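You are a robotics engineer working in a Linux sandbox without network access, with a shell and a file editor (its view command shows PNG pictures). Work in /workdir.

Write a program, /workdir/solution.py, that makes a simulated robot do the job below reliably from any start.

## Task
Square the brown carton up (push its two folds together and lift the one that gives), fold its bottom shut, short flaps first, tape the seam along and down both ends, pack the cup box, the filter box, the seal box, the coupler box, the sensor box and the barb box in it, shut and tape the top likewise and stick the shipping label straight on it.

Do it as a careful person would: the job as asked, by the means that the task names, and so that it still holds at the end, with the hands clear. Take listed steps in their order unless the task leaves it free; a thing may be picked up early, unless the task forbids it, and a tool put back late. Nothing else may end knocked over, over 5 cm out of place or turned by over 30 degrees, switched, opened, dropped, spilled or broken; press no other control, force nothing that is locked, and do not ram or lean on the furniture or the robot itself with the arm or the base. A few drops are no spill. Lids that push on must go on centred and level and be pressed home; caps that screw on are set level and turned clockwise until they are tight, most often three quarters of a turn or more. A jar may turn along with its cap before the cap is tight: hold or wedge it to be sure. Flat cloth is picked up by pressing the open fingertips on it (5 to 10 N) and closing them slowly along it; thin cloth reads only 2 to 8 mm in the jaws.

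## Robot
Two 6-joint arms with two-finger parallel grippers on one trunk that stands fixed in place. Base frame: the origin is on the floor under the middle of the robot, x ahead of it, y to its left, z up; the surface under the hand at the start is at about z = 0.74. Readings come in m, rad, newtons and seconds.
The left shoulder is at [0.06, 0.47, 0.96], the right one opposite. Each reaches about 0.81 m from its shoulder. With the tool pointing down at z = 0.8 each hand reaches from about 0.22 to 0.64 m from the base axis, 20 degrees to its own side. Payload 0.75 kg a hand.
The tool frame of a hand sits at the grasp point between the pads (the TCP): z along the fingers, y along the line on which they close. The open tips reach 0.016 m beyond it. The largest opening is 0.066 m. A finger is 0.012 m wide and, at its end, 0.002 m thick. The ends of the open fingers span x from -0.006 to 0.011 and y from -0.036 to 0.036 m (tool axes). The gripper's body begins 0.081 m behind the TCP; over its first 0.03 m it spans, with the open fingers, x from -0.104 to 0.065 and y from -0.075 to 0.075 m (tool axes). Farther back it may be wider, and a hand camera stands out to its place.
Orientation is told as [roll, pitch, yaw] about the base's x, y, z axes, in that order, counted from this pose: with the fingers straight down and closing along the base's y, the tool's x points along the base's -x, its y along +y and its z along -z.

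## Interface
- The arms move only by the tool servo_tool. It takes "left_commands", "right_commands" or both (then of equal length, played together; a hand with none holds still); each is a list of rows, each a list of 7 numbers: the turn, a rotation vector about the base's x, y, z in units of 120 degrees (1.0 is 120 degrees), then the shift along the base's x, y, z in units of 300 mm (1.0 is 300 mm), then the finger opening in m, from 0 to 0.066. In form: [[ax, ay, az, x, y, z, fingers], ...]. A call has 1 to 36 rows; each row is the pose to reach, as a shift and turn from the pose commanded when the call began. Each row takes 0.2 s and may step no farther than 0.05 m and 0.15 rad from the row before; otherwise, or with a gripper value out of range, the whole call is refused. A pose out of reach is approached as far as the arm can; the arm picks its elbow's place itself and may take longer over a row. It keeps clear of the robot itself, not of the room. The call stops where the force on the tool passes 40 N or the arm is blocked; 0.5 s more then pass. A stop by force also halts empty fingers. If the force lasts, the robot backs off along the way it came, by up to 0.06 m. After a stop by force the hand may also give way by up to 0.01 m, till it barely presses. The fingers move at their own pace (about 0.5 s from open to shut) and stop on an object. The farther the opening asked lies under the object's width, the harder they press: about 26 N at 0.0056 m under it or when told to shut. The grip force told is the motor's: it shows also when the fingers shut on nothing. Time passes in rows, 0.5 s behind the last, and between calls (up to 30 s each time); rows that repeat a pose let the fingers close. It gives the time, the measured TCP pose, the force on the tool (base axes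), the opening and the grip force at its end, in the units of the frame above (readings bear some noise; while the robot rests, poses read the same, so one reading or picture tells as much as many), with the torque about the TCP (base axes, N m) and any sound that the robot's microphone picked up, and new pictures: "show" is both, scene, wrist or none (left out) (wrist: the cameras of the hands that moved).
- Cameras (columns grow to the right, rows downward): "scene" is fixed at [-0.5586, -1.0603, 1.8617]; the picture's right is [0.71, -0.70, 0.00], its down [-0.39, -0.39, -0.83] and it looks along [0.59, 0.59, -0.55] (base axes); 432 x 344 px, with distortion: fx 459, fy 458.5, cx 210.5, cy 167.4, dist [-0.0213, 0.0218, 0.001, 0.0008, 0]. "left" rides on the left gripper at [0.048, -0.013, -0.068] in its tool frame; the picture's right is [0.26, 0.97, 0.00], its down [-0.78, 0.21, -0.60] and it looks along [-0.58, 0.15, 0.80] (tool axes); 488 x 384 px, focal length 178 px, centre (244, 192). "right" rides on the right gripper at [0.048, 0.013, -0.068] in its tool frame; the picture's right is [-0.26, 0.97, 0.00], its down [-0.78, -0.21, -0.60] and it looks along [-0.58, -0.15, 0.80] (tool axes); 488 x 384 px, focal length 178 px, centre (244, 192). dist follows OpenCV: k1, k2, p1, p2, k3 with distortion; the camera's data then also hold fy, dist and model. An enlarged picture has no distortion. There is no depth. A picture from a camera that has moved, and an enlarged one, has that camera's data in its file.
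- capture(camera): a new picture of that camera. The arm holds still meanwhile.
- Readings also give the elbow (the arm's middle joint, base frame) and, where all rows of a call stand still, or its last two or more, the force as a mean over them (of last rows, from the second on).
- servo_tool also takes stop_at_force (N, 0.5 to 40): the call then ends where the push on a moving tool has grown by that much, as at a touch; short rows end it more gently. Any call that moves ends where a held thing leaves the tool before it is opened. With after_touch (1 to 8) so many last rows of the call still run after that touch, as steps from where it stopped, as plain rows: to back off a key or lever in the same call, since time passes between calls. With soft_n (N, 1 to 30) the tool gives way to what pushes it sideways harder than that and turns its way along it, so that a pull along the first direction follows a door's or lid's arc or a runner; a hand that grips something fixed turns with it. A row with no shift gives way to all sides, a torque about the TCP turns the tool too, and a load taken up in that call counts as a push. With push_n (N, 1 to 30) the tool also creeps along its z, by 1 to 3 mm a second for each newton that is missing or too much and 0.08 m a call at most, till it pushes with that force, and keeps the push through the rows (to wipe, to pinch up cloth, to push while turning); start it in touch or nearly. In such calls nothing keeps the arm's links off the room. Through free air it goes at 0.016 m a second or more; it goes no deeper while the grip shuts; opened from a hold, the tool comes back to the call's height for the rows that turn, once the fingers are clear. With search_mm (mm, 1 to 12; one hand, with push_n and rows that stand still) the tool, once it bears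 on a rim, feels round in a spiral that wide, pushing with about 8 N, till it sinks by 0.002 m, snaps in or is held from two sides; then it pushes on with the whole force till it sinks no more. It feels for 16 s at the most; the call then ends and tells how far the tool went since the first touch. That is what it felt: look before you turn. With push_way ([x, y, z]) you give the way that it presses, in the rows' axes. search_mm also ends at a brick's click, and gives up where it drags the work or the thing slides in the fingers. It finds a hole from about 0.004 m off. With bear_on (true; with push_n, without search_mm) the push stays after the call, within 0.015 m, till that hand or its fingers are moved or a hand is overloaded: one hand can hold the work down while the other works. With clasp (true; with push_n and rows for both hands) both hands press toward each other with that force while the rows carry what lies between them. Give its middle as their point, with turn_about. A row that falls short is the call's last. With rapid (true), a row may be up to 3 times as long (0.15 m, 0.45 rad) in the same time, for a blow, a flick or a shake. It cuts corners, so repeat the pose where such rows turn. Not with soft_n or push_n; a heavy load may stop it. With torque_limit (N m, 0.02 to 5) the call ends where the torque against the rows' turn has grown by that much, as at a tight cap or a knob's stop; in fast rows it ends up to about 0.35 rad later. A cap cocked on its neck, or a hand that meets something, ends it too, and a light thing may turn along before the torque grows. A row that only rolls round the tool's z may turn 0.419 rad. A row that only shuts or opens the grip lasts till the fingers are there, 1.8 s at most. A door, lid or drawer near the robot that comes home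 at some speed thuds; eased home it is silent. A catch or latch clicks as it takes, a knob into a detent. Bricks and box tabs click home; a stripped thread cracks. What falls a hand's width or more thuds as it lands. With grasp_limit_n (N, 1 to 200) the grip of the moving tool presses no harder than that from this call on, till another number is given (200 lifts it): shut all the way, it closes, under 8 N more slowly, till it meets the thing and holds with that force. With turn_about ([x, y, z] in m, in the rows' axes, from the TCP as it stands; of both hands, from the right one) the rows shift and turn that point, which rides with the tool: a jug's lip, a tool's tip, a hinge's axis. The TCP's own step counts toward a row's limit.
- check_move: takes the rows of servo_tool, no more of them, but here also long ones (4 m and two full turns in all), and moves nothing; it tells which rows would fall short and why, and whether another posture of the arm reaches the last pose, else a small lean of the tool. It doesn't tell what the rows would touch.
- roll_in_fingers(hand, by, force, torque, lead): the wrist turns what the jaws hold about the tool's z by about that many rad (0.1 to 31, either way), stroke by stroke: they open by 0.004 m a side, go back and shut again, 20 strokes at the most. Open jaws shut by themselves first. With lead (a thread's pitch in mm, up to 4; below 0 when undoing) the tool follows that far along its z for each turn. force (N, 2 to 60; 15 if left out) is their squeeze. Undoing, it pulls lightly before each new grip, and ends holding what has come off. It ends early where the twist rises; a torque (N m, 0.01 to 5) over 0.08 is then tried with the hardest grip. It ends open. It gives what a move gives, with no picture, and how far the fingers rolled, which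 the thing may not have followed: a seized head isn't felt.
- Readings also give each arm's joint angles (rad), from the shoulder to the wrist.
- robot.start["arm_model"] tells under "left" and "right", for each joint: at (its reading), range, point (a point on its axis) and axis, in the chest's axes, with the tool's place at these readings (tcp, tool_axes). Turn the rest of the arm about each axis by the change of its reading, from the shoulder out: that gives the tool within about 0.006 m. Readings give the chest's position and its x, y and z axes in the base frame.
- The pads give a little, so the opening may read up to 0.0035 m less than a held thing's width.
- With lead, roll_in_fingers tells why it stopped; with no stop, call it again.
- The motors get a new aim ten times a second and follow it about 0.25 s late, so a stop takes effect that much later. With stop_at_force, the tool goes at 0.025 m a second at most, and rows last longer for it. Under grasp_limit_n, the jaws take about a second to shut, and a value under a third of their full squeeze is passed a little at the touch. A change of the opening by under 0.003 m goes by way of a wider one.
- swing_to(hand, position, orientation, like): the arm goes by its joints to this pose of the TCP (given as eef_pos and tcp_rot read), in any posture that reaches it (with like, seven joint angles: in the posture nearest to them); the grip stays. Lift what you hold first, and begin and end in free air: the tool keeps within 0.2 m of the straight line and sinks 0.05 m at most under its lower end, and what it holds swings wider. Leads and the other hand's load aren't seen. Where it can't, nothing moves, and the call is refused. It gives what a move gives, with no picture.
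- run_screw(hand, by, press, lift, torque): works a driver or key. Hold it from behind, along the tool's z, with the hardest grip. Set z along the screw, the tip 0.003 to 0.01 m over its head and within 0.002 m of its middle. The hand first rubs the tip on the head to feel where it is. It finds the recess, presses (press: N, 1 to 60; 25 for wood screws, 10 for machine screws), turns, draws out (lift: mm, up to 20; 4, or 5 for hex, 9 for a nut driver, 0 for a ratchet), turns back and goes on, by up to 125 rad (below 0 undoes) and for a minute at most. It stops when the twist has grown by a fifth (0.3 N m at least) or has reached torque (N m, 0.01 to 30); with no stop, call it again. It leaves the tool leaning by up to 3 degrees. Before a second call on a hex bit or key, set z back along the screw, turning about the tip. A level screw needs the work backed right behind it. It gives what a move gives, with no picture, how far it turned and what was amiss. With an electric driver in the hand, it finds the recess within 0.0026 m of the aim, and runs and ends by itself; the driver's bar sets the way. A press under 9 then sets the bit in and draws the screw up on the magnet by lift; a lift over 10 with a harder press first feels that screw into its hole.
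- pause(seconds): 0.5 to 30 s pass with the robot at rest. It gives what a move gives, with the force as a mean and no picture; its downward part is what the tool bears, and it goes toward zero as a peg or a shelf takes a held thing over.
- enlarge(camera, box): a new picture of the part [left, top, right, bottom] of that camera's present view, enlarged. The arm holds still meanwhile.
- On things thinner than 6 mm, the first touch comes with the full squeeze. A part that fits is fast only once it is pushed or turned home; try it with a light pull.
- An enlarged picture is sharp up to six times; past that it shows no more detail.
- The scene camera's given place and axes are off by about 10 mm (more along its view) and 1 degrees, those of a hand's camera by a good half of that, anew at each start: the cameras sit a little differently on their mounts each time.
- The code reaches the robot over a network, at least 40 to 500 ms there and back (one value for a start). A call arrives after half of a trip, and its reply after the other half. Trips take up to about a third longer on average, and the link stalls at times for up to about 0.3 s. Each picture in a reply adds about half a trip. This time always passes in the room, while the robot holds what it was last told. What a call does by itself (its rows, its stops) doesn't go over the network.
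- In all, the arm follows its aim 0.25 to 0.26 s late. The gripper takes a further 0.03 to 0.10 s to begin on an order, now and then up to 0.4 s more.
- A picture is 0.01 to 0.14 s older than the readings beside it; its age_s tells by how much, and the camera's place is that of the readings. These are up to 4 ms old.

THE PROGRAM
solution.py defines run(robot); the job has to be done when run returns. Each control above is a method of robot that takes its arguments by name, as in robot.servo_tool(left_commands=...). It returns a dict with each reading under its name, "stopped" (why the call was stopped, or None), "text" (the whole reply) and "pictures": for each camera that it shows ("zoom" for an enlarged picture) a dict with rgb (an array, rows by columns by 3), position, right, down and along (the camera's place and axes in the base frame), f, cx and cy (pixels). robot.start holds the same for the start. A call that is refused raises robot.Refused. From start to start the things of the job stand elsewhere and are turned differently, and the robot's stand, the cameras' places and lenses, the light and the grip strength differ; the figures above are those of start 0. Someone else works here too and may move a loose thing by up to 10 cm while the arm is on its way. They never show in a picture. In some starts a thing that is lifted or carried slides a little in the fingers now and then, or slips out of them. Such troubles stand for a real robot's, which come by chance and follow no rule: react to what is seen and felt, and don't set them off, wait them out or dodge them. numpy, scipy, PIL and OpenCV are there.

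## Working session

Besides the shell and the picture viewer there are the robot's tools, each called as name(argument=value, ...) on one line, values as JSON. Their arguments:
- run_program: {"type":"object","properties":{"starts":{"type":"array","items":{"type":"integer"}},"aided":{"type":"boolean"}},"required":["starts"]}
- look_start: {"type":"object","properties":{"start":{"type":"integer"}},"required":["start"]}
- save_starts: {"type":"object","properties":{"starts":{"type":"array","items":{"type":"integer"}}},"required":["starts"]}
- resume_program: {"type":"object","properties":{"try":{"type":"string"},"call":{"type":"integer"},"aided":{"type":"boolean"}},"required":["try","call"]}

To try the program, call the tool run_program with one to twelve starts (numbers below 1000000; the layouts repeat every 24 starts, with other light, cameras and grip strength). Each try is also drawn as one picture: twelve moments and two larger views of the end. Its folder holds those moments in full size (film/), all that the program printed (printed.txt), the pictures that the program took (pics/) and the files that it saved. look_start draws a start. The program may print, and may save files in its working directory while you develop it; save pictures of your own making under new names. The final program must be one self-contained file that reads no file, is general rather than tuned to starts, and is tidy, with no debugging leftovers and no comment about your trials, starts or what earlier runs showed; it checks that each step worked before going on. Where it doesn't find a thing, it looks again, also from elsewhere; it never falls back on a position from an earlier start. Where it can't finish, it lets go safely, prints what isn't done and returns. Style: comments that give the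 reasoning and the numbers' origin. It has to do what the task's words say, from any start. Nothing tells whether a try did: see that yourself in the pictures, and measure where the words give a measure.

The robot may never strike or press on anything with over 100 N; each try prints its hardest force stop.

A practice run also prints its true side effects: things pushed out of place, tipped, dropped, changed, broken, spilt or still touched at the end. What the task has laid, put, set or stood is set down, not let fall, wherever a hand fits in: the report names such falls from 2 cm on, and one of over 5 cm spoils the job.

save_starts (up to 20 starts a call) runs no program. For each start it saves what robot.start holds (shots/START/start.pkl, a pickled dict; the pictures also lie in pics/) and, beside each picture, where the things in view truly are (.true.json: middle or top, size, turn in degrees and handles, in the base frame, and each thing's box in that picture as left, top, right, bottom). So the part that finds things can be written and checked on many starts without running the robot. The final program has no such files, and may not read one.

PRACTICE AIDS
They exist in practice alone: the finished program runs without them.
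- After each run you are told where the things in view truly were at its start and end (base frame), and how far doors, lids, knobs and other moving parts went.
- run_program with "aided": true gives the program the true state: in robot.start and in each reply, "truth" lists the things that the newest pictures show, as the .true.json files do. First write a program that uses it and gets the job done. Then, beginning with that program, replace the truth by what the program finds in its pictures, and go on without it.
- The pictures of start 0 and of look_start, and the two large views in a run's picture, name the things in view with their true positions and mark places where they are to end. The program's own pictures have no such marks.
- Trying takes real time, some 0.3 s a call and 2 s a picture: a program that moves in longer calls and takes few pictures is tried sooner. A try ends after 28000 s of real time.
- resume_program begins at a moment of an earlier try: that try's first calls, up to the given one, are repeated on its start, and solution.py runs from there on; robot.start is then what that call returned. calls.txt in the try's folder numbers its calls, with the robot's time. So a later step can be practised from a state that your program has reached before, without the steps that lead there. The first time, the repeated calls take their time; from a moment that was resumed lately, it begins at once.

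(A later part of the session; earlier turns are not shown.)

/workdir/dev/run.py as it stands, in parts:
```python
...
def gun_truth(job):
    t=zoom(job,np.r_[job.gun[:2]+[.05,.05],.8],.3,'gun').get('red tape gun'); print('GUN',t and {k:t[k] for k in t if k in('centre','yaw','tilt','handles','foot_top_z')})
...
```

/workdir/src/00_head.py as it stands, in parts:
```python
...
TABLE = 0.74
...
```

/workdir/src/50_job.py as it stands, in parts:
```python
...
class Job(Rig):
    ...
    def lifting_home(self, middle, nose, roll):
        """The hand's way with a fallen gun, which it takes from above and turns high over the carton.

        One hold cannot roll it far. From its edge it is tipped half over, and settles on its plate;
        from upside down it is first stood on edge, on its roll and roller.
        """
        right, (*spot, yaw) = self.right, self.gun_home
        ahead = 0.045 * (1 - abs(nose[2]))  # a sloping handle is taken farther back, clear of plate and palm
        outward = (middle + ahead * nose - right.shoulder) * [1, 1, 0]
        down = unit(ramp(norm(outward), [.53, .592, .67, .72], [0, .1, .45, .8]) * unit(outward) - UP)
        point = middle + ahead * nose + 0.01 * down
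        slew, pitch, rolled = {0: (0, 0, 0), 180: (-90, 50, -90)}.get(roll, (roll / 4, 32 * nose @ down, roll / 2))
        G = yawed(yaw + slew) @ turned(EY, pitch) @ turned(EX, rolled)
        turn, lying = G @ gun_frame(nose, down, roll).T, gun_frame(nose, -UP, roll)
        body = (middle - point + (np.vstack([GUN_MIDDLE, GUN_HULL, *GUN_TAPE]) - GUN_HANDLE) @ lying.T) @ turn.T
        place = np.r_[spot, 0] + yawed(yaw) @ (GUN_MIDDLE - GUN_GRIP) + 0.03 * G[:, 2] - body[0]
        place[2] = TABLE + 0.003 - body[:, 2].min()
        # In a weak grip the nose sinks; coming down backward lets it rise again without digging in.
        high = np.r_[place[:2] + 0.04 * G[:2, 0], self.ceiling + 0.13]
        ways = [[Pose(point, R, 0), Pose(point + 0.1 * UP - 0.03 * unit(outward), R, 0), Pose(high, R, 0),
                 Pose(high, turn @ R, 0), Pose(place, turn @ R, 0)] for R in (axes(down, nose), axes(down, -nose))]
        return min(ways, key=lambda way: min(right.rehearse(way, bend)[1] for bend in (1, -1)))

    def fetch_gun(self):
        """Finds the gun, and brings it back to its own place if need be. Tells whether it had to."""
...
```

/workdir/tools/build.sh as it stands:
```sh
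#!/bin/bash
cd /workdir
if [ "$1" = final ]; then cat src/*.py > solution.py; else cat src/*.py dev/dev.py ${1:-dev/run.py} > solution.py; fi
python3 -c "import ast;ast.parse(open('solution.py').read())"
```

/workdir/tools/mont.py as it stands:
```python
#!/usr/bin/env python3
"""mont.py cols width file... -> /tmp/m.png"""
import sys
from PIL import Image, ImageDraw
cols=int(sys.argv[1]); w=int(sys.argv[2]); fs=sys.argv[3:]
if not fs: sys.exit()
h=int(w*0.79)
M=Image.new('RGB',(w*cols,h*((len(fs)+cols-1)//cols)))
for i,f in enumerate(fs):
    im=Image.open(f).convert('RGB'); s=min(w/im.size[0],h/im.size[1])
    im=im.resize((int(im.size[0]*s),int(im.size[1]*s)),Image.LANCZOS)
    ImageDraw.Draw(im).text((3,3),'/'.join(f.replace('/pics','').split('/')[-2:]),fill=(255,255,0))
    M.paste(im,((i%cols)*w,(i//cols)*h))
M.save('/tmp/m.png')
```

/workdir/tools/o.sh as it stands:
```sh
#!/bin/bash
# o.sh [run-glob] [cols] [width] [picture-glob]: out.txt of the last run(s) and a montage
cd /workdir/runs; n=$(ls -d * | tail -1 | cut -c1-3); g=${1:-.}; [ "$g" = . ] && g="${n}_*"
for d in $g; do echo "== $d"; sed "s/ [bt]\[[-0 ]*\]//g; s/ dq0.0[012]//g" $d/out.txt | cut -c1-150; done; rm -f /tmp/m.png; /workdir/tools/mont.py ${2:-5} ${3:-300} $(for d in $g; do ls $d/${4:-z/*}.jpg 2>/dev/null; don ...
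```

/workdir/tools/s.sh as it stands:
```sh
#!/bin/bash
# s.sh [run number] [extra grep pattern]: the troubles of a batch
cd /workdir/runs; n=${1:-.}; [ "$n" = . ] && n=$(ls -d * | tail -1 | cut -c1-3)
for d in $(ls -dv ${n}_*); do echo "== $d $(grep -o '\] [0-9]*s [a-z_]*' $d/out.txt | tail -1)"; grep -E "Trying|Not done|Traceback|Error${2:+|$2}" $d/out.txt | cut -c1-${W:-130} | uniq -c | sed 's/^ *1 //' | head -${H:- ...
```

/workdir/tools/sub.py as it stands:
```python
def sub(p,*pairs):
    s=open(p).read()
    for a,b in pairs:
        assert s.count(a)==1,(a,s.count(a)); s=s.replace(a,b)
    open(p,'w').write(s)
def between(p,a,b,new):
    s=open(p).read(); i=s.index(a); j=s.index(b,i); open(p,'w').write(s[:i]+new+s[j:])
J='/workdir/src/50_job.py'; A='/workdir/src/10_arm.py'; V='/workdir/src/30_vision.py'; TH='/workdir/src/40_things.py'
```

View /tmp/m.png

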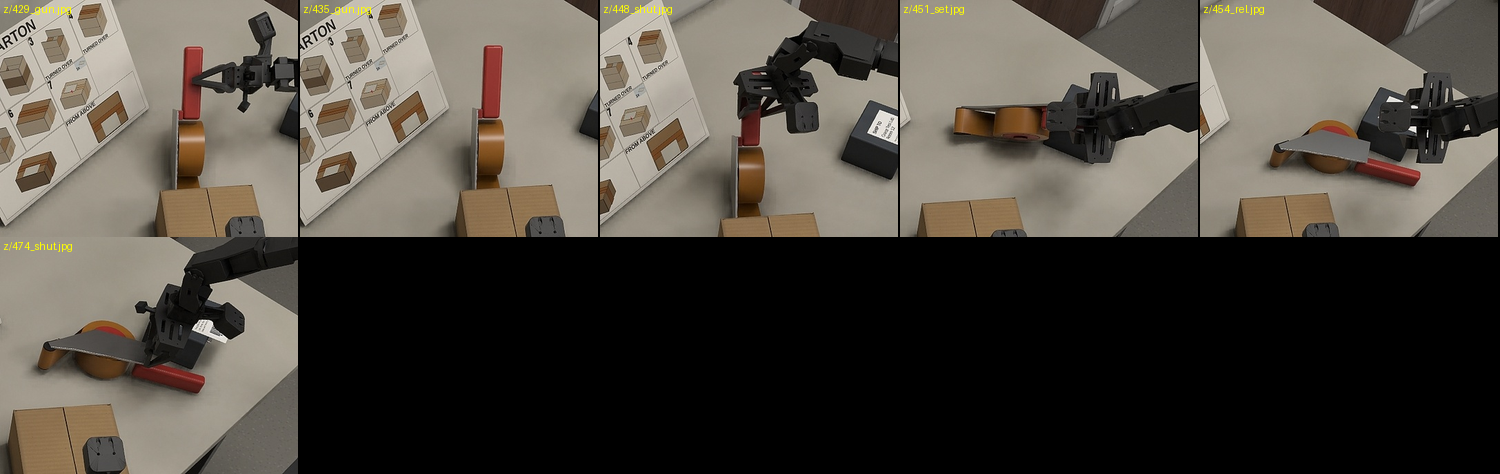

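```bash
cd /workdir; cat > /tmp/e.py <<'E'
exec(open('tools/sub.py').read())
sub(J,("0.045 * (1 - abs(nose[2]))  # a sloping handle is taken farther back, clear of plate and palm","0.025 * (1 - nose[2] ** 2)  # clear of the plate, and with a steep handle's end clear of the palm"),
("point = middle + ahead * nose + 0.01 * down","point = middle + ahead * nose + 0.01 * down\n        point[2] = max(point[2], TABLE + 0.016)"))
E
python3 /tmp/e.py; cat > dev/cfg.py <<'E'
plan='job.fetch_gun(); gun_truth(job)'; gunpics=1; loud=1
E
tools/build.sh
```

```text
(no output)
```

resume_program(try="091_start19", call=454)

```text
start 19: the program ran to its end; ended at 1139 s after 46 calls; force stops 0; side effects: carton back top is still touched; carton front top is still touched; picture: runs/092_start19/film.png
truly, at the start (base frame, m): brown carton middle [0.509, 0.18, 0.742], turned -90.0 degrees; cup box middle [0.673, 0.538, 0.765], turned -171.0 degrees; brown carton inside top [0.467, 0.18, 0.823], turned -90.0 degrees; filter box middle [0.577, 0.527, 0.765], turned -178.0 degrees; seal box middle [0.681, 0.458, 0.765], turned -176.0 degrees; coupler box middle [0.586, 0.448, 0.765], turned -169.0 degrees; sensor box middle [0.69, 0.379, 0.765], turned -170.0 degrees; barb box middle [0.595, 0.368, 0.765], turned -177.0 degrees; shipping label middle [0.47, -0.457, 0.815], turned -72.0 degrees; brown carton back bottom flap middle [0.421, 0.02, 0.751], turned to 0.0 degrees (shut 90.0, open 0.0); brown carton back wall middle [0.51, 0.02, 0.751], turned to 178.0 degrees (shut 90.0, open 0.0); brown carton front bottom flap middle [0.421, 0.18, 0.742], turned to 0.0 degrees (shut 90.0, open 0.0); brown carton left bottom flap middle [0.424, 0.21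, 0.748], turned to 0.0 degrees (shut 90.0, open 0.0); parts board middle [0.633, 0.461, 0.744], turned -174.0 degrees; brown carton back top flap middle [0.599, 0.02, 0.751], turned to 0.0 degrees (shut 90.0, open 0.0); brown carton left wall middle [0.509, 0.21, 0.748], turned to 2.0 degrees (shut 90.0, open 0.0)
truly, at the end (base frame, m): brown carton middle [0.456, 0.047, 0.79], turned -38.0 degrees; filter box middle [0.432, -0.076, 0.765], turned 144.0 degrees; shipping label middle [0.47, -0.457, 0.815], turned -72.0 degrees; brown carton left top flap middle [0.352, 0.026, 0.834], turned to 90.0 degrees (shut 90.0, open 0.0); brown carton left wall middle [0.319, 0.05, 0.79], turned to 88.7 degrees (shut 90.0, open 0.0); brown carton front top flap middle [0.431, 0.015, 0.838], turned to 90.3 degrees (shut 90.0, open 0.0); brown carton back top flap middle [0.383, -0.052, 0.838], turned to 90.3 degrees (shut 90.0, open 0.0); brown carton back wall middle [0.358, -0.084, 0.79], turned to 91.3 degrees (shut 90.0, open 0.0); brown carton right top flap middle [0.463, -0.063, 0.834], turned to 90.0 degrees (shut 90.0, open 0.0); brown carton right wall middle [0.495, -0.087, 0.79], turned to 88.7 degrees (shut 90.0, open 0.0); red tape gun middle [0.523, -0.281, 0.769], turned 6.0 degrees; label feeder middle [0.494, -0.449, 0.777], turned -72.0 degrees
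truly, parts that move: brown carton back bottom flap turns from 90 (shut) to 0 (open) degrees: 0 at the start, 0 to 0 on the way, 0 at the end; brown carton back wall turns from 90 (shut) to 0 (open) degrees: 178 at the start, 91.3 to 178 on the way, 91.3 at the end; brown carton front bottom flap turns from 90 (shut) to 0 (open) degrees: 0 at the start, 0 to 0 on the way, 0 at the end; brown carton left bottom flap turns from 90 (shut) to 0 (open) degrees: 0 at the start, 0 to 0 on the way, 0 at the end; brown carton back top flap turns from 90 (shut) to 0 (open) degrees: 0 at the start, 0 to 90.3 on the way, 90.3 at the end; brown carton left wall turns from 90 (shut) to 0 (open) degrees: 2 at the start, 2 to 88.7 on the way, 88.7 at the end; brown carton left top flap turns from 90 (shut) to 0 (open) degrees: 90 at the start, 90 to 90 on the way, 90 at the end; brown carton front top flap turns from 90 (shut) to 0 (open) degrees: 90.3 at the start, 90.3 to 90.3 on the way, 90.3 at the end
```

```bash
cd /workdir; tools/o.sh . 5 300 'z/[0-9]*'
```

```text
== 092_start19
resumed 454 dt 0.0 dq 0.002
   see tape gun: 476 -319 [31.] q0.41 0.41 0.40 0.40 0.38 0.38 err -165 -130 -17°
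Trying to find the tape gun: the tape gun is not to be seen as it should be.
   fallen ('435 -347 758', array([0.84, 0.54, 0.04]), 180)
   gap 22.2
[482] released
   see tape gun: 471 -331 [-8.] q0.88 err -171 -142 34°
   gap 21.9
[496] released
   see tape gun: 494 -299 [8.] q0.87 err -147 -110 -40°
GUN None
real 252s
```

View /tmp/m.png

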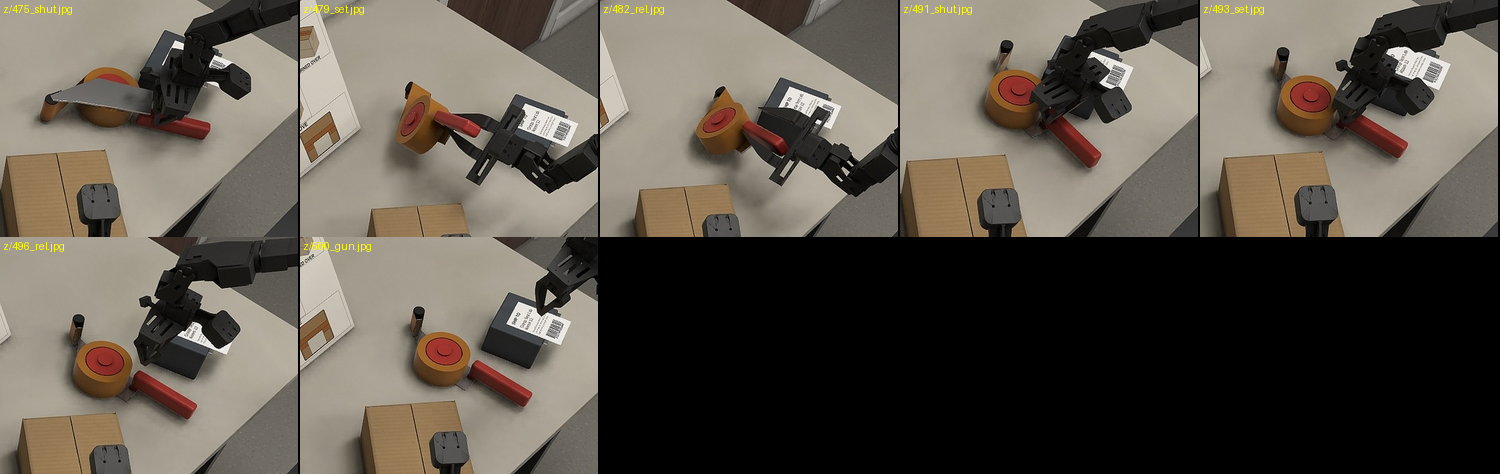

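```bash
cd /workdir; : > dev/cfg.py; tools/build.sh
cp -r src bak/src_093; df -h /workdir | tail -1
```

```text
/dev/vda        252G  4.5G   77G   6% /
```

run_program(starts=[1,8,15,17,18,23,5,16,21,22,3,10], aided=true)

```text
start 1: the program ran to its end; ended at 1429 s after 527 calls; force stops 0; side effects: none; picture: runs/093_start1/film.png
truly, at the start (base frame, m): brown carton middle [0.431, 0.071, 0.742], turned -76.0 degrees; cup box middle [0.641, 0.419, 0.765], turned 121.0 degrees; brown carton inside top [0.39, 0.06, 0.823], turned -76.0 degrees; filter box middle [0.597, 0.504, 0.765], turned 114.0 degrees; seal box middle [0.571, 0.381, 0.765], turned 116.0 degrees; coupler box middle [0.526, 0.466, 0.765], turned 123.0 degrees; sensor box middle [0.5, 0.344, 0.765], turned 122.0 degrees; barb box middle [0.455, 0.429, 0.765], turned 115.0 degrees; shipping label middle [0.46, -0.448, 0.815], turned -116.0 degrees; parts board middle [0.555, 0.428, 0.744], turned 118.0 degrees; brown carton left bottom flap middle [0.341, 0.079, 0.748], turned to 0.0 degrees (shut 90.0, open 0.0); brown carton front bottom flap middle [0.345, 0.048, 0.742], turned to 0.0 degrees (shut 90.0, open 0.0); brown carton back bottom flap middle [0.385, -0.106, 0.751], turned to 0.0 degrees (shut 90.0, open 0.0); brown carton left wall middle [0.424, 0.1, 0.748], turned to 2.0 degrees (shut 90.0, open 0.0); brown carton back wall middle [0.471, -0.084, 0.751], turned to 178.0 degrees (shut 90.0, open 0.0); brown carton left top flap middle [0.506, 0.121, 0.748], turned to 0.0 degrees (shut 90.0, open 0.0)
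truly, at the end (base frame, m): brown carton middle [0.435, 0.06, 0.79], turned -36.0 degrees; shipping label middle [0.391, -0.048, 0.84], turned -124.0 degrees; label feeder middle [0.484, -0.459, 0.777], turned -116.0 degrees; red tape gun middle [0.41, -0.283, 0.769], turned -9.0 degrees; parts board middle [0.555, 0.428, 0.744], turned 118.0 degrees
truly, parts that move: brown carton left bottom flap turns from 90 (shut) to 0 (open) degrees: 0 at the start, -4.9 to 93.8 on the way, 89.7 at the end; brown carton front bottom flap turns from 90 (shut) to 0 (open) degrees: 0 at the start, -0.3 to 90.3 on the way, 90 at the end; brown carton back bottom flap turns from 90 (shut) to 0 (open) degrees: 0 at the start, -3.8 to 90.3 on the way, 90 at the end; brown carton left wall turns from 90 (shut) to 0 (open) degrees: 2 at the start, 2 to 135 on the way, 88.7 at the end; brown carton back wall turns from 90 (shut) to 0 (open) degrees: 178 at the start, 45 to 178 on the way, 91.3 at the end; brown carton left top flap turns from 90 (shut) to 0 (open) degrees: 0 at the start, -56.5 to 94.2 on the way, 89.8 at the end; brown carton front top flap turns from 90 (shut) to 0 (open) degrees: 0 at the start, -89 to 90.3 on the way, 89.9 at the end; brown carton right wall turns from 90 (shut) to 0 (open) degrees: 2 at the start, 2 to 89.9 on the way, 88.7 at the end

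start 8: the program ran to its end; ended at 1342 s after 558 calls; force stops 0; side effects: none; picture: runs/093_start8/film.png
truly, at the start (base frame, m): brown carton middle [0.408, 0.163, 0.742], turned -92.0 degrees; cup box middle [0.467, 0.557, 0.765], turned -133.0 degrees; brown carton inside top [0.366, 0.165, 0.823], turned -92.0 degrees; filter box middle [0.398, 0.491, 0.765], turned -140.0 degrees; seal box middle [0.522, 0.499, 0.765], turned -138.0 degrees; coupler box middle [0.453, 0.433, 0.765], turned -131.0 degrees; sensor box middle [0.577, 0.441, 0.765], turned -132.0 degrees; barb box middle [0.508, 0.375, 0.765], turned -139.0 degrees; shipping label middle [0.432, -0.377, 0.815], turned -62.0 degrees; brown carton back bottom flap middle [0.314, 0.006, 0.751], turned to 0.0 degrees (shut 90.0, open 0.0); brown carton back wall middle [0.403, 0.004, 0.751], turned to 178.0 degrees (shut 90.0, open 0.0); brown carton front bottom flap middle [0.32, 0.166, 0.742], turned to 0.0 degrees (shut 90.0, open 0.0); brown carton left bottom flap middle [0.325, 0.196, 0.748], turned to 0.0 degrees (shut 90.0, open 0.0); brown carton left wall middle [0.409, 0.193, 0.748], turned to 2.0 degrees (shut 90.0, open 0.0); brown carton back top flap middle [0.492, 0.001, 0.751], turned to 0.0 degrees (shut 90.0, open 0.0); parts board middle [0.482, 0.472, 0.744], turned -136.0 degrees
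truly, at the end (base frame, m): brown carton middle [0.435, 0.116, 0.79], turned -32.0 degrees; shipping label middle [0.397, 0.004, 0.84], turned -121.0 degrees; label feeder middle [0.455, -0.365, 0.777], turned -62.0 degrees; parts board middle [0.482, 0.472, 0.744], turned -136.0 degrees; red tape gun middle [0.462, -0.191, 0.769], turned 1.0 degrees; brown carton left top flap middle [0.333, 0.084, 0.834], turned to 89.8 degrees (shut 90.0, open 0.0)
truly, parts that move: brown carton back bottom flap turns from 90 (shut) to 0 (open) degrees: 0 at the start, -4.1 to 90.3 on the way, 90 at the end; brown carton back wall turns from 90 (shut) to 0 (open) degrees: 178 at the start, 45 to 178 on the way, 91.6 at the end; brown carton front bottom flap turns from 90 (shut) to 0 (open) degrees: 0 at the start, 0 to 90.3 on the way, 90 at the end; brown carton left bottom flap turns from 90 (shut) to 0 (open) degrees: 0 at the start, -6.2 to 94.7 on the way, 89.7 at the end; brown carton left wall turns from 90 (shut) to 0 (open) degrees: 2 at the start, 2 to 124 on the way, 88.4 at the end; brown carton back top flap turns from 90 (shut) to 0 (open) degrees: 0 at the start, -86.2 to 90.3 on the way, 90.1 at the end; brown carton left top flap turns from 90 (shut) to 0 (open) degrees: 0 at the start, -70.3 to 97.3 on the way, 89.8 at the end; brown carton front top flap turns from 90 (shut) to 0 (open) degrees: 0 at the start, -90.3 to 90.3 on the way, 89.9 at the end

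start 15: the program ran to its end; ended at 1374 s after 593 calls; force stops 0; side effects: none; picture: runs/093_start15/film.png
truly, at the start (base frame, m): brown carton middle [0.464, 0.037, 0.742], turned -85.0 degrees; cup box middle [0.561, 0.446, 0.765], turned 156.0 degrees; brown carton inside top [0.422, 0.033, 0.823], turned -85.0 degrees; filter box middle [0.475, 0.49, 0.765], turned 149.0 degrees; seal box middle [0.525, 0.375, 0.765], turned 151.0 degrees; coupler box middle [0.439, 0.418, 0.765], turned 158.0 degrees; sensor box middle [0.489, 0.303, 0.765], turned 157.0 degrees; barb box middle [0.403, 0.346, 0.765], turned 150.0 degrees; shipping label middle [0.572, -0.512, 0.815], turned -84.0 degrees; brown carton left bottom flap middle [0.377, 0.06, 0.748], turned to 0.0 degrees (shut 90.0, open 0.0); brown carton front bottom flap middle [0.376, 0.029, 0.742], turned to 0.0 degrees (shut 90.0, open 0.0); parts board middle [0.486, 0.404, 0.744], turned 153.0 degrees; brown carton back bottom flap middle [0.39, -0.13, 0.751], turned to 0.0 degrees (shut 90.0, open 0.0); brown carton left wall middle [0.462, 0.067, 0.748], turned to 2.0 degrees (shut 90.0, open 0.0); brown carton back wall middle [0.478, -0.122, 0.751], turned to 178.0 degrees (shut 90.0, open 0.0); brown carton left top flap middle [0.546, 0.074, 0.748], turned to 0.0 degrees (shut 90.0, open 0.0)
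truly, at the end (base frame, m): brown carton middle [0.47, 0.058, 0.79], turned -36.0 degrees; shipping label middle [0.425, -0.051, 0.84], turned -125.0 degrees; parts board middle [0.486, 0.404, 0.744], turned 153.0 degrees; red tape gun middle [0.537, -0.354, 0.769], turned 3.0 degrees; label feeder middle [0.598, -0.51, 0.777], turned -84.0 degrees
truly, parts that move: brown carton left bottom flap turns from 90 (shut) to 0 (open) degrees: 0 at the start, -4.6 to 95.1 on the way, 89.7 at the end; brown carton front bottom flap turns from 90 (shut) to 0 (open) degrees: 0 at the start, -0.5 to 90.3 on the way, 90 at the end; brown carton back bottom flap turns from 90 (shut) to 0 (open) degrees: 0 at the start, -3.8 to 90.3 on the way, 90 at the end; brown carton left wall turns from 90 (shut) to 0 (open) degrees: 2 at the start, 2 to 124 on the way, 88.5 at the end; brown carton back wall turns from 90 (shut) to 0 (open) degrees: 178 at the start, 45 to 178 on the way, 91.5 at the end; brown carton left top flap turns from 90 (shut) to 0 (open) degrees: 0 at the start, -65.2 to 98.5 on the way, 89.8 at the end; brown carton back top flap turns from 90 (shut) to 0 (open) degrees: 0 at the start, -86.5 to 90.3 on the way, 90.1 at the end; brown carton right top flap turns from 90 (shut) to 0 (open) degrees: -0 at the start, -61 to 99.3 on the way, 89.8 at the end

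start 17: the program ran to its end; ended at 1325 s after 570 calls; force stops 0; side effects: none; picture: runs/093_start17/film.png
truly, at the start (base frame, m): brown carton middle [0.463, 0.069, 0.742], turned -80.0 degrees; cup box middle [0.394, 0.388, 0.765], turned -55.0 degrees; brown carton inside top [0.422, 0.061, 0.823], turned -80.0 degrees; filter box middle [0.444, 0.306, 0.765], turned -62.0 degrees; seal box middle [0.462, 0.43, 0.765], turned -60.0 degrees; coupler box middle [0.512, 0.348, 0.765], turned -53.0 degrees; sensor box middle [0.53, 0.472, 0.765], turned -54.0 degrees; barb box middle [0.58, 0.39, 0.765], turned -61.0 degrees; shipping label middle [0.426, -0.496, 0.815], turned -83.0 degrees; brown carton left bottom flap middle [0.374, 0.083, 0.748], turned to 0.0 degrees (shut 90.0, open 0.0); brown carton front bottom flap middle [0.376, 0.053, 0.742], turned to 0.0 degrees (shut 90.0, open 0.0); brown carton back bottom flap middle [0.404, -0.104, 0.751], turned to 0.0 degrees (shut 90.0, open 0.0); brown carton left wall middle [0.458, 0.098, 0.748], turned to 2.0 degrees (shut 90.0, open 0.0); parts board middle [0.48, 0.385, 0.744], turned -58.0 degrees; brown carton back wall middle [0.491, -0.089, 0.751], turned to 178.0 degrees (shut 90.0, open 0.0); brown carton left top flap middle [0.541, 0.113, 0.748], turned to 0.0 degrees (shut 90.0, open 0.0)
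truly, at the end (base frame, m): brown carton middle [0.438, 0.073, 0.79], turned -33.0 degrees; shipping label middle [0.4, -0.04, 0.84], turned -123.0 degrees; label feeder middle [0.452, -0.493, 0.777], turned -84.0 degrees; parts board middle [0.48, 0.385, 0.744], turned -58.0 degrees; red tape gun middle [0.454, -0.314, 0.769], turned 6.0 degrees
truly, parts that move: brown carton left bottom flap turns from 90 (shut) to 0 (open) degrees: 0 at the start, -3.9 to 93.5 on the way, 89.7 at the end; brown carton front bottom flap turns from 90 (shut) to 0 (open) degrees: 0 at the start, 0 to 90.3 on the way, 90 at the end; brown carton back bottom flap turns from 90 (shut) to 0 (open) degrees: 0 at the start, -3 to 90.3 on the way, 90 at the end; brown carton left wall turns from 90 (shut) to 0 (open) degrees: 2 at the start, 2 to 121.9 on the way, 88.3 at the end; brown carton back wall turns from 90 (shut) to 0 (open) degrees: 178 at the start, 45 to 178 on the way, 91.7 at the end; brown carton left top flap turns from 90 (shut) to 0 (open) degrees: 0 at the start, -68.1 to 95.4 on the way, 89.8 at the end; brown carton front top flap turns from 90 (shut) to 0 (open) degrees: 0 at the start, -88.6 to 90.3 on the way, 90 at the end; brown carton back top flap turns from 90 (shut) to 0 (open) degrees: 0 at the start, -83.1 to 90.3 on the way, 90.1 at the end

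start 18: the program ran to its end; ended at 1385 s after 554 calls; force stops 0; side effects: none; picture: runs/093_start18/film.png
truly, at the start (base frame, m): brown carton middle [0.407, 0.079, 0.742], turned -74.0 degrees; cup box middle [0.451, 0.292, 0.765], turned 40.0 degrees; brown carton inside top [0.367, 0.068, 0.823], turned -74.0 degrees; filter box middle [0.528, 0.35, 0.765], turned 33.0 degrees; seal box middle [0.403, 0.355, 0.765], turned 35.0 degrees; coupler box middle [0.479, 0.413, 0.765], turned 42.0 degrees; sensor box middle [0.355, 0.419, 0.765], turned 41.0 degrees; barb box middle [0.431, 0.477, 0.765], turned 34.0 degrees; shipping label middle [0.4, -0.465, 0.815], turned -94.0 degrees; brown carton left bottom flap middle [0.317, 0.085, 0.748], turned to 0.0 degrees (shut 90.0, open 0.0); brown carton front bottom flap middle [0.322, 0.055, 0.742], turned to 0.0 degrees (shut 90.0, open 0.0); brown carton left wall middle [0.399, 0.108, 0.748], turned to 2.0 degrees (shut 90.0, open 0.0); brown carton back bottom flap middle [0.365, -0.099, 0.751], turned to 0.0 degrees (shut 90.0, open 0.0); brown carton back wall middle [0.451, -0.075, 0.751], turned to 178.0 degrees (shut 90.0, open 0.0); brown carton left top flap middle [0.481, 0.131, 0.748], turned to 0.0 degrees (shut 90.0, open 0.0); brown carton front top flap middle [0.493, 0.103, 0.742], turned to 0.0 degrees (shut 90.0, open 0.0)
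truly, at the end (base frame, m): brown carton middle [0.44, 0.062, 0.79], turned -35.0 degrees; shipping label middle [0.398, -0.049, 0.84], turned -123.0 degrees; label feeder middle [0.426, -0.467, 0.777], turned -94.0 degrees; red tape gun middle [0.423, -0.315, 0.769], turned 12.0 degrees; parts board middle [0.446, 0.378, 0.744], turned 37.0 degrees
truly, parts that move: brown carton left bottom flap turns from 90 (shut) to 0 (open) degrees: 0 at the start, -2.3 to 94 on the way, 89.7 at the end; brown carton front bottom flap turns from 90 (shut) to 0 (open) degrees: 0 at the start, 0 to 90.3 on the way, 90 at the end; brown carton left wall turns from 90 (shut) to 0 (open) degrees: 2 at the start, 2 to 123.9 on the way, 88.6 at the end; brown carton back bottom flap turns from 90 (shut) to 0 (open) degrees: 0 at the start, -2.1 to 90.3 on the way, 90 at the end; brown carton back wall turns from 90 (shut) to 0 (open) degrees: 178 at the start, 45 to 178 on the way, 91.4 at the end; brown carton left top flap turns from 90 (shut) to 0 (open) degrees: 0 at the start, -59.9 to 95.4 on the way, 89.8 at the end; brown carton front top flap turns from 90 (shut) to 0 (open) degrees: 0 at the start, -87.3 to 90.3 on the way, 89.9 at the end; brown carton right wall turns from 90 (shut) to 0 (open) degrees: 2 at the start, 2 to 135 on the way, 88.6 at the end

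start 23: the program ran to its end; ended at 1336 s after 536 calls; force stops 0; side effects: none; picture: runs/093_start23/film.png
truly, at the start (base frame, m): brown carton middle [0.529, -0.01, 0.742], turned -90.0 degrees; cup box middle [0.581, 0.357, 0.765], turned -172.0 degrees; brown carton inside top [0.486, -0.01, 0.823], turned -90.0 degrees; filter box middle [0.485, 0.349, 0.765], turned -179.0 degrees; seal box middle [0.588, 0.277, 0.765], turned -177.0 degrees; coupler box middle [0.492, 0.269, 0.765], turned -170.0 degrees; sensor box middle [0.594, 0.197, 0.765], turned -171.0 degrees; barb box middle [0.499, 0.189, 0.765], turned -178.0 degrees; shipping label middle [0.572, -0.53, 0.815], turned -90.0 degrees; parts board middle [0.539, 0.281, 0.744], turned -175.0 degrees; brown carton back bottom flap middle [0.44, -0.17, 0.751], turned to 0.0 degrees (shut 90.0, open 0.0); brown carton front bottom flap middle [0.44, -0.01, 0.742], turned to 0.0 degrees (shut 90.0, open 0.0); brown carton left bottom flap middle [0.444, 0.02, 0.748], turned to 0.0 degrees (shut 90.0, open 0.0); brown carton back wall middle [0.528, -0.17, 0.751], turned to 178.0 degrees (shut 90.0, open 0.0); brown carton left wall middle [0.528, 0.02, 0.748], turned to 2.0 degrees (shut 90.0, open 0.0); brown carton left top flap middle [0.613, 0.02, 0.748], turned to 0.0 degrees (shut 90.0, open 0.0)
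truly, at the end (base frame, m): brown carton middle [0.517, 0.014, 0.79], turned -42.0 degrees; shipping label middle [0.458, -0.094, 0.84], turned -132.0 degrees; red tape gun middle [0.55, -0.396, 0.769], turned 10.0 degrees; label feeder middle [0.598, -0.53, 0.777], turned -90.0 degrees
truly, parts that move: brown carton back bottom flap turns from 90 (shut) to 0 (open) degrees: 0 at the start, -0.3 to 90.3 on the way, 90 at the end; brown carton front bottom flap turns from 90 (shut) to 0 (open) degrees: 0 at the start, -0.3 to 90.3 on the way, 90 at the end; brown carton left bottom flap turns from 90 (shut) to 0 (open) degrees: 0 at the start, -2.5 to 92.2 on the way, 89.7 at the end; brown carton back wall turns from 90 (shut) to 0 (open) degrees: 178 at the start, 45 to 178 on the way, 91.7 at the end; brown carton left wall turns from 90 (shut) to 0 (open) degrees: 2 at the start, 2 to 119.4 on the way, 88.3 at the end; brown carton left top flap turns from 90 (shut) to 0 (open) degrees: 0 at the start, -60 to 93.7 on the way, 89.7 at the end; brown carton back top flap turns from 90 (shut) to 0 (open) degrees: 0 at the start, -83.6 to 90.3 on the way, 90 at the end; brown carton right top flap turns from 90 (shut) to 0 (open) degrees: -0 at the start, -59.1 to 95.4 on the way, 89.7 at the end

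start 5: the program ran to its end; ended at 1471 s after 535 calls; force stops 0; side effects: none; picture: runs/093_start5/film.png
truly, at the start (base frame, m): brown carton middle [0.48, 0.001, 0.742], turned -78.0 degrees; cup box middle [0.47, 0.356, 0.765], turned -111.0 degrees; brown carton inside top [0.439, -0.008, 0.823], turned -78.0 degrees; filter box middle [0.431, 0.268, 0.765], turned -118.0 degrees; seal box middle [0.543, 0.324, 0.765], turned -116.0 degrees; coupler box middle [0.504, 0.236, 0.765], turned -109.0 degrees; sensor box middle [0.616, 0.291, 0.765], turned -110.0 degrees; barb box middle [0.577, 0.203, 0.765], turned -117.0 degrees; shipping label middle [0.511, -0.578, 0.815], turned -77.0 degrees; parts board middle [0.516, 0.283, 0.744], turned -114.0 degrees; brown carton front bottom flap middle [0.394, -0.018, 0.742], turned to 0.0 degrees (shut 90.0, open 0.0); brown carton left bottom flap middle [0.391, 0.013, 0.748], turned to 0.0 degrees (shut 90.0, open 0.0); brown carton back bottom flap middle [0.428, -0.174, 0.751], turned to 0.0 degrees (shut 90.0, open 0.0); brown carton left wall middle [0.474, 0.031, 0.748], turned to 2.0 degrees (shut 90.0, open 0.0); brown carton back wall middle [0.515, -0.155, 0.751], turned to 178.0 degrees (shut 90.0, open 0.0); brown carton left top flap middle [0.557, 0.049, 0.748], turned to 0.0 degrees (shut 90.0, open 0.0)
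truly, at the end (base frame, m): brown carton middle [0.515, 0.001, 0.79], turned -43.0 degrees; shipping label middle [0.455, -0.104, 0.84], turned -133.0 degrees; label feeder middle [0.537, -0.572, 0.777], turned -77.0 degrees; red tape gun middle [0.563, -0.413, 0.769], turned -2.0 degrees; parts board middle [0.516, 0.283, 0.744], turned -114.0 degrees
truly, parts that move: brown carton front bottom flap turns from 90 (shut) to 0 (open) degrees: 0 at the start, 0 to 90.3 on the way, 90 at the end; brown carton left bottom flap turns from 90 (shut) to 0 (open) degrees: 0 at the start, -5 to 93.7 on the way, 89.7 at the end; brown carton back bottom flap turns from 90 (shut) to 0 (open) degrees: 0 at the start, -2.8 to 90.3 on the way, 90 at the end; brown carton left wall turns from 90 (shut) to 0 (open) degrees: 2 at the start, 2 to 121.8 on the way, 88.7 at the end; brown carton back wall turns from 90 (shut) to 0 (open) degrees: 178 at the start, 45 to 178 on the way, 91.3 at the end; brown carton left top flap turns from 90 (shut) to 0 (open) degrees: 0 at the start, -59.2 to 95.2 on the way, 89.7 at the end; brown carton back top flap turns from 90 (shut) to 0 (open) degrees: 0 at the start, -85.2 to 90.3 on the way, 90 at the end; brown carton right top flap turns from 90 (shut) to 0 (open) degrees: -0 at the start, -57.5 to 96.4 on the way, 89.7 at the end

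start 16: the program ran to its end; ended at 1316 s after 536 calls; force stops 0; side effects: none; picture: runs/093_start16/film.png
truly, at the start (base frame, m): cup box middle [0.462, 0.483, 0.765], turned -83.0 degrees; brown carton inside top [0.378, 0.116, 0.823], turned -110.0 degrees; filter box middle [0.468, 0.387, 0.765], turned -90.0 degrees; seal box middle [0.542, 0.487, 0.765], turned -88.0 degrees; coupler box middle [0.548, 0.392, 0.765], turned -81.0 degrees; sensor box middle [0.622, 0.492, 0.765], turned -82.0 degrees; barb box middle [0.628, 0.396, 0.765], turned -89.0 degrees; shipping label middle [0.422, -0.43, 0.815], turned -90.0 degrees; brown carton back bottom flap middle [0.278, -0.018, 0.751], turned to 0.0 degrees (shut 90.0, open 0.0); brown carton front bottom flap middle [0.334, 0.132, 0.742], turned to 0.0 degrees (shut 90.0, open 0.0); brown carton back wall middle [0.362, -0.049, 0.751], turned to 178.0 degrees (shut 90.0, open 0.0); brown carton left bottom flap middle [0.348, 0.159, 0.748], turned to 0.0 degrees (shut 90.0, open 0.0); brown carton left wall middle [0.428, 0.129, 0.748], turned to 2.0 degrees (shut 90.0, open 0.0); brown carton back top flap middle [0.445, -0.08, 0.751], turned to 0.0 degrees (shut 90.0, open 0.0); brown carton front top flap middle [0.501, 0.07, 0.742], turned to 0.0 degrees (shut 90.0, open 0.0); brown carton left top flap middle [0.508, 0.1, 0.748], turned to 0.0 degrees (shut 90.0, open 0.0)
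truly, at the end (base frame, m): brown carton middle [0.443, 0.063, 0.79], turned -36.0 degrees; shipping label middle [0.398, -0.047, 0.84], turned -125.0 degrees; label feeder middle [0.448, -0.43, 0.777], turned -90.0 degrees; red tape gun middle [0.418, -0.302, 0.769], turned 5.0 degrees; parts board middle [0.537, 0.439, 0.744], turned -86.0 degrees
truly, parts that move: brown carton back bottom flap turns from 90 (shut) to 0 (open) degrees: 0 at the start, -1.9 to 90.3 on the way, 90 at the end; brown carton front bottom flap turns from 90 (shut) to 0 (open) degrees: 0 at the start, 0 to 90.3 on the way, 90 at the end; brown carton back wall turns from 90 (shut) to 0 (open) degrees: 178 at the start, 45 to 178 on the way, 91.6 at the end; brown carton left bottom flap turns from 90 (shut) to 0 (open) degrees: 0 at the start, -2.1 to 93.1 on the way, 89.7 at the end; brown carton left wall turns from 90 (shut) to 0 (open) degrees: 2 at the start, 2 to 126 on the way, 88.4 at the end; brown carton back top flap turns from 90 (shut) to 0 (open) degrees: 0 at the start, -86 to 90.3 on the way, 90.1 at the end; brown carton front top flap turns from 90 (shut) to 0 (open) degrees: 0 at the start, -89.5 to 90.3 on the way, 90 at the end; brown carton left top flap turns from 90 (shut) to 0 (open) degrees: 0 at the start, -68.6 to 96.9 on the way, 89.8 at the end

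start 21: the program ran to its end; ended at 1260 s after 537 calls; force stops 0; side effects: none; picture: runs/093_start21/film.png
truly, at the start (base frame, m): cup box middle [0.311, 0.453, 0.765], turned -90.0 degrees; brown carton inside top [0.409, 0.166, 0.823], turned -116.0 degrees; filter box middle [0.307, 0.358, 0.765], turned -97.0 degrees; seal box middle [0.391, 0.45, 0.765], turned -95.0 degrees; coupler box middle [0.387, 0.354, 0.765], turned -88.0 degrees; sensor box middle [0.471, 0.446, 0.765], turned -89.0 degrees; barb box middle [0.467, 0.35, 0.765], turned -96.0 degrees; shipping label middle [0.48, -0.507, 0.815], turned -78.0 degrees; brown carton back bottom flap middle [0.297, 0.042, 0.751], turned to 0.0 degrees (shut 90.0, open 0.0); brown carton back wall middle [0.377, 0.004, 0.751], turned to 178.0 degrees (shut 90.0, open 0.0); brown carton back top flap middle [0.458, -0.035, 0.751], turned to 0.0 degrees (shut 90.0, open 0.0); brown carton front bottom flap middle [0.366, 0.186, 0.742], turned to 0.0 degrees (shut 90.0, open 0.0); brown carton left bottom flap middle [0.383, 0.212, 0.748], turned to 0.0 degrees (shut 90.0, open 0.0); parts board middle [0.381, 0.402, 0.744], turned -93.0 degrees; brown carton left wall middle [0.46, 0.175, 0.748], turned to 2.0 degrees (shut 90.0, open 0.0); brown carton front top flap middle [0.527, 0.109, 0.742], turned to 0.0 degrees (shut 90.0, open 0.0)
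truly, at the end (base frame, m): brown carton middle [0.439, 0.067, 0.79], turned -35.0 degrees; shipping label middle [0.394, -0.045, 0.84], turned -125.0 degrees; parts board middle [0.381, 0.402, 0.744], turned -93.0 degrees; label feeder middle [0.505, -0.501, 0.777], turned -78.0 degrees; red tape gun middle [0.462, -0.312, 0.769], turned -2.0 degrees
truly, parts that move: brown carton back bottom flap turns from 90 (shut) to 0 (open) degrees: 0 at the start, -3.5 to 90.3 on the way, 90 at the end; brown carton back wall turns from 90 (shut) to 0 (open) degrees: 178 at the start, 45 to 178 on the way, 91.5 at the end; brown carton back top flap turns from 90 (shut) to 0 (open) degrees: 0 at the start, -84.7 to 90.3 on the way, 90 at the end; brown carton front bottom flap turns from 90 (shut) to 0 (open) degrees: 0 at the start, 0 to 90.3 on the way, 90 at the end; brown carton left bottom flap turns from 90 (shut) to 0 (open) degrees: 0 at the start, -3.7 to 95.3 on the way, 89.7 at the end; brown carton left wall turns from 90 (shut) to 0 (open) degrees: 2 at the start, 2 to 123.1 on the way, 88.5 at the end; brown carton front top flap turns from 90 (shut) to 0 (open) degrees: 0 at the start, -86.4 to 90.3 on the way, 90 at the end; brown carton left top flap turns from 90 (shut) to 0 (open) degrees: 0 at the start, -67.8 to 96 on the way, 89.8 at the end

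start 22: the program ran to its end; ended at 1225 s after 535 calls; force stops 0; side effects: none; picture: runs/093_start22/film.png
truly, at the start (base frame, m): brown carton middle [0.466, 0.13, 0.742], turned -79.0 degrees; cup box middle [0.446, 0.532, 0.765], turned -89.0 degrees; brown carton inside top [0.424, 0.122, 0.823], turned -79.0 degrees; filter box middle [0.444, 0.436, 0.765], turned -96.0 degrees; seal box middle [0.526, 0.53, 0.765], turned -94.0 degrees; coupler box middle [0.524, 0.434, 0.765], turned -87.0 degrees; sensor box middle [0.606, 0.528, 0.765], turned -88.0 degrees; barb box middle [0.604, 0.432, 0.765], turned -95.0 degrees; shipping label middle [0.559, -0.503, 0.815], turned -80.0 degrees; brown carton back bottom flap middle [0.408, -0.043, 0.751], turned to 0.0 degrees (shut 90.0, open 0.0); brown carton front bottom flap middle [0.378, 0.114, 0.742], turned to 0.0 degrees (shut 90.0, open 0.0); brown carton left bottom flap middle [0.376, 0.144, 0.748], turned to 0.0 degrees (shut 90.0, open 0.0); brown carton back wall middle [0.495, -0.027, 0.751], turned to 178.0 degrees (shut 90.0, open 0.0); brown carton left wall middle [0.46, 0.16, 0.748], turned to 2.0 degrees (shut 90.0, open 0.0); brown carton back top flap middle [0.582, -0.011, 0.751], turned to 0.0 degrees (shut 90.0, open 0.0); parts board middle [0.517, 0.482, 0.744], turned -92.0 degrees
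truly, at the end (base frame, m): brown carton middle [0.462, 0.048, 0.79], turned -37.0 degrees; shipping label middle [0.417, -0.06, 0.84], turned -126.0 degrees; parts board middle [0.517, 0.482, 0.744], turned -92.0 degrees; red tape gun middle [0.499, -0.323, 0.769], turned 14.0 degrees; label feeder middle [0.584, -0.498, 0.777], turned -80.0 degrees
truly, parts that move: brown carton back bottom flap turns from 90 (shut) to 0 (open) degrees: 0 at the start, -2.3 to 90.3 on the way, 90 at the end; brown carton front bottom flap turns from 90 (shut) to 0 (open) degrees: 0 at the start, 0 to 90.3 on the way, 90 at the end; brown carton left bottom flap turns from 90 (shut) to 0 (open) degrees: 0 at the start, -5.4 to 93.7 on the way, 89.7 at the end; brown carton back wall turns from 90 (shut) to 0 (open) degrees: 178 at the start, 45 to 178 on the way, 91.7 at the end; brown carton left wall turns from 90 (shut) to 0 (open) degrees: 2 at the start, 2 to 123.8 on the way, 88.3 at the end; brown carton back top flap turns from 90 (shut) to 0 (open) degrees: 0 at the start, -84.1 to 90.3 on the way, 90.1 at the end; brown carton left top flap turns from 90 (shut) to 0 (open) degrees: 0 at the start, -64.2 to 97.2 on the way, 89.8 at the end; brown carton front top flap turns from 90 (shut) to 0 (open) degrees: 0 at the start, -90.4 to 90.3 on the way, 90 at the end

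start 3: the program ran to its end; ended at 1334 s after 522 calls; force stops 0; side effects: none; picture: runs/093_start3/film.png
truly, at the start (base frame, m): cup box middle [0.478, 0.458, 0.765], turned -41.0 degrees; brown carton inside top [0.417, 0.096, 0.823], turned -87.0 degrees; filter box middle [0.547, 0.391, 0.765], turned -48.0 degrees; seal box middle [0.534, 0.515, 0.765], turned -46.0 degrees; coupler box middle [0.603, 0.449, 0.765], turned -39.0 degrees; sensor box middle [0.589, 0.573, 0.765], turned -40.0 degrees; barb box middle [0.658, 0.507, 0.765], turned -47.0 degrees; shipping label middle [0.418, -0.452, 0.815], turned -88.0 degrees; brown carton back bottom flap middle [0.379, -0.066, 0.751], turned to 0.0 degrees (shut 90.0, open 0.0); brown carton front bottom flap middle [0.371, 0.093, 0.742], turned to 0.0 degrees (shut 90.0, open 0.0); brown carton left bottom flap middle [0.373, 0.124, 0.748], turned to 0.0 degrees (shut 90.0, open 0.0); brown carton back wall middle [0.468, -0.062, 0.751], turned to 178.0 degrees (shut 90.0, open 0.0); brown carton left wall middle [0.458, 0.128, 0.748], turned to 2.0 degrees (shut 90.0, open 0.0); brown carton back top flap middle [0.557, -0.057, 0.751], turned to 0.0 degrees (shut 90.0, open 0.0); brown carton front top flap middle [0.548, 0.103, 0.742], turned to 0.0 degrees (shut 90.0, open 0.0); brown carton left top flap middle [0.543, 0.133, 0.748], turned to 0.0 degrees (shut 90.0, open 0.0)
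truly, at the end (base frame, m): brown carton middle [0.444, 0.066, 0.79], turned -36.0 degrees; shipping label middle [0.399, -0.044, 0.84], turned -125.0 degrees; label feeder middle [0.444, -0.451, 0.777], turned -88.0 degrees; red tape gun middle [0.458, -0.249, 0.769], turned 6.0 degrees; parts board middle [0.563, 0.476, 0.744], turned -44.0 degrees
truly, parts that move: brown carton back bottom flap turns from 90 (shut) to 0 (open) degrees: 0 at the start, -1.8 to 90.3 on the way, 90 at the end; brown carton front bottom flap turns from 90 (shut) to 0 (open) degrees: 0 at the start, -0.1 to 90.3 on the way, 90 at the end; brown carton left bottom flap turns from 90 (shut) to 0 (open) degrees: 0 at the start, -0.7 to 91.9 on the way, 89.7 at the end; brown carton back wall turns from 90 (shut) to 0 (open) degrees: 178 at the start, 45 to 178 on the way, 91.5 at the end; brown carton left wall turns from 90 (shut) to 0 (open) degrees: 2 at the start, 2 to 119.9 on the way, 88.5 at the end; brown carton back top flap turns from 90 (shut) to 0 (open) degrees: 0 at the start, -82.8 to 90.3 on the way, 90 at the end; brown carton front top flap turns from 90 (shut) to 0 (open) degrees: 0 at the start, -85.9 to 90.2 on the way, 89.8 at the end; brown carton left top flap turns from 90 (shut) to 0 (open) degrees: 0 at the start, -54.2 to 93.8 on the way, 89.7 at the end

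start 10: the program ran to its end; ended at 1849 s after 705 calls; force stops 0; side effects: none; picture: runs/093_start10/film.png
truly, at the start (base frame, m): brown carton middle [0.379, 0.09, 0.742], turned -90.0 degrees; cup box middle [0.592, 0.485, 0.765], turned -171.0 degrees; brown carton inside top [0.336, 0.09, 0.823], turned -90.0 degrees; filter box middle [0.497, 0.474, 0.765], turned -178.0 degrees; seal box middle [0.601, 0.405, 0.765], turned -176.0 degrees; coupler box middle [0.505, 0.395, 0.765], turned -169.0 degrees; sensor box middle [0.609, 0.326, 0.765], turned -170.0 degrees; barb box middle [0.514, 0.315, 0.765], turned -177.0 degrees; shipping label middle [0.422, -0.43, 0.815], turned -90.0 degrees; brown carton front bottom flap middle [0.29, 0.09, 0.742], turned to 0.0 degrees (shut 90.0, open 0.0); brown carton back bottom flap middle [0.29, -0.07, 0.751], turned to 0.0 degrees (shut 90.0, open 0.0); brown carton left bottom flap middle [0.294, 0.12, 0.748], turned to 0.0 degrees (shut 90.0, open 0.0); brown carton back wall middle [0.378, -0.07, 0.751], turned to 178.0 degrees (shut 90.0, open 0.0); brown carton left wall middle [0.378, 0.12, 0.748], turned to 2.0 degrees (shut 90.0, open 0.0); brown carton right bottom flap middle [0.294, -0.1, 0.745], turned to -0.0 degrees (shut 90.0, open 0.0); brown carton right wall middle [0.378, -0.1, 0.745], turned to 2.0 degrees (shut 90.0, open 0.0)
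truly, at the end (base frame, m): brown carton middle [0.442, 0.072, 0.79], turned -35.0 degrees; shipping label middle [0.397, -0.039, 0.84], turned -124.0 degrees; label feeder middle [0.448, -0.43, 0.777], turned -90.0 degrees; red tape gun middle [0.406, -0.299, 0.769], turned 6.0 degrees; parts board middle [0.552, 0.408, 0.744], turned -174.0 degrees
truly, parts that move: brown carton front bottom flap turns from 90 (shut) to 0 (open) degrees: 0 at the start, 0 to 90.3 on the way, 90 at the end; brown carton back bottom flap turns from 90 (shut) to 0 (open) degrees: 0 at the start, -1.3 to 90.3 on the way, 90 at the end; brown carton left bottom flap turns from 90 (shut) to 0 (open) degrees: 0 at the start, -3.5 to 93.5 on the way, 89.7 at the end; brown carton back wall turns from 90 (shut) to 0 (open) degrees: 178 at the start, 45 to 178 on the way, 91.7 at the end; brown carton left wall turns from 90 (shut) to 0 (open) degrees: 2 at the start, 2 to 123.9 on the way, 88.3 at the end; brown carton right bottom flap turns from 90 (shut) to 0 (open) degrees: -0 at the start, -2.2 to 96.8 on the way, 89.7 at the end; brown carton right wall turns from 90 (shut) to 0 (open) degrees: 2 at the start, 2 to 135 on the way, 88.3 at the end; brown carton left top flap turns from 90 (shut) to 0 (open) degrees: 0 at the start, -63.5 to 96.7 on the way, 89.7 at the end
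```

```bash
cd /workdir; tools/s.sh
```

```text
== 093_start1 ] 1423s stick_label
== 093_start3 ] 1329s stick_label
== 093_start5 ] 1465s stick_label
Trying to pack the barb box: the barb box is not in the hand.
== 093_start8 ] 1337s stick_label
== 093_start10 ] 1843s stick_label
      2 Trying to shut and tape the bottom: no tape came off the roll.
== 093_start15 ] 1370s stick_label
      2 Trying to pack the sensor box: it found no way there; nothing moved.
== 093_start16 ] 1311s stick_label
Trying to pack the coupler box: the coupler box is not in the hand.
== 093_start17 ] 1320s stick_label
== 093_start18 ] 1380s stick_label
Trying to pack the filter box: the filter box is not in the hand.
Trying to pack the coupler box: the box slipped out.
== 093_start21 ] 1256s stick_label
== 093_start22 ] 1220s stick_label
Trying to pack the seal box: the seal box is not in the hand.
== 093_start23 ] 1331s stick_label
Trying to pick up the tape gun: the tape gun slipped out.
```

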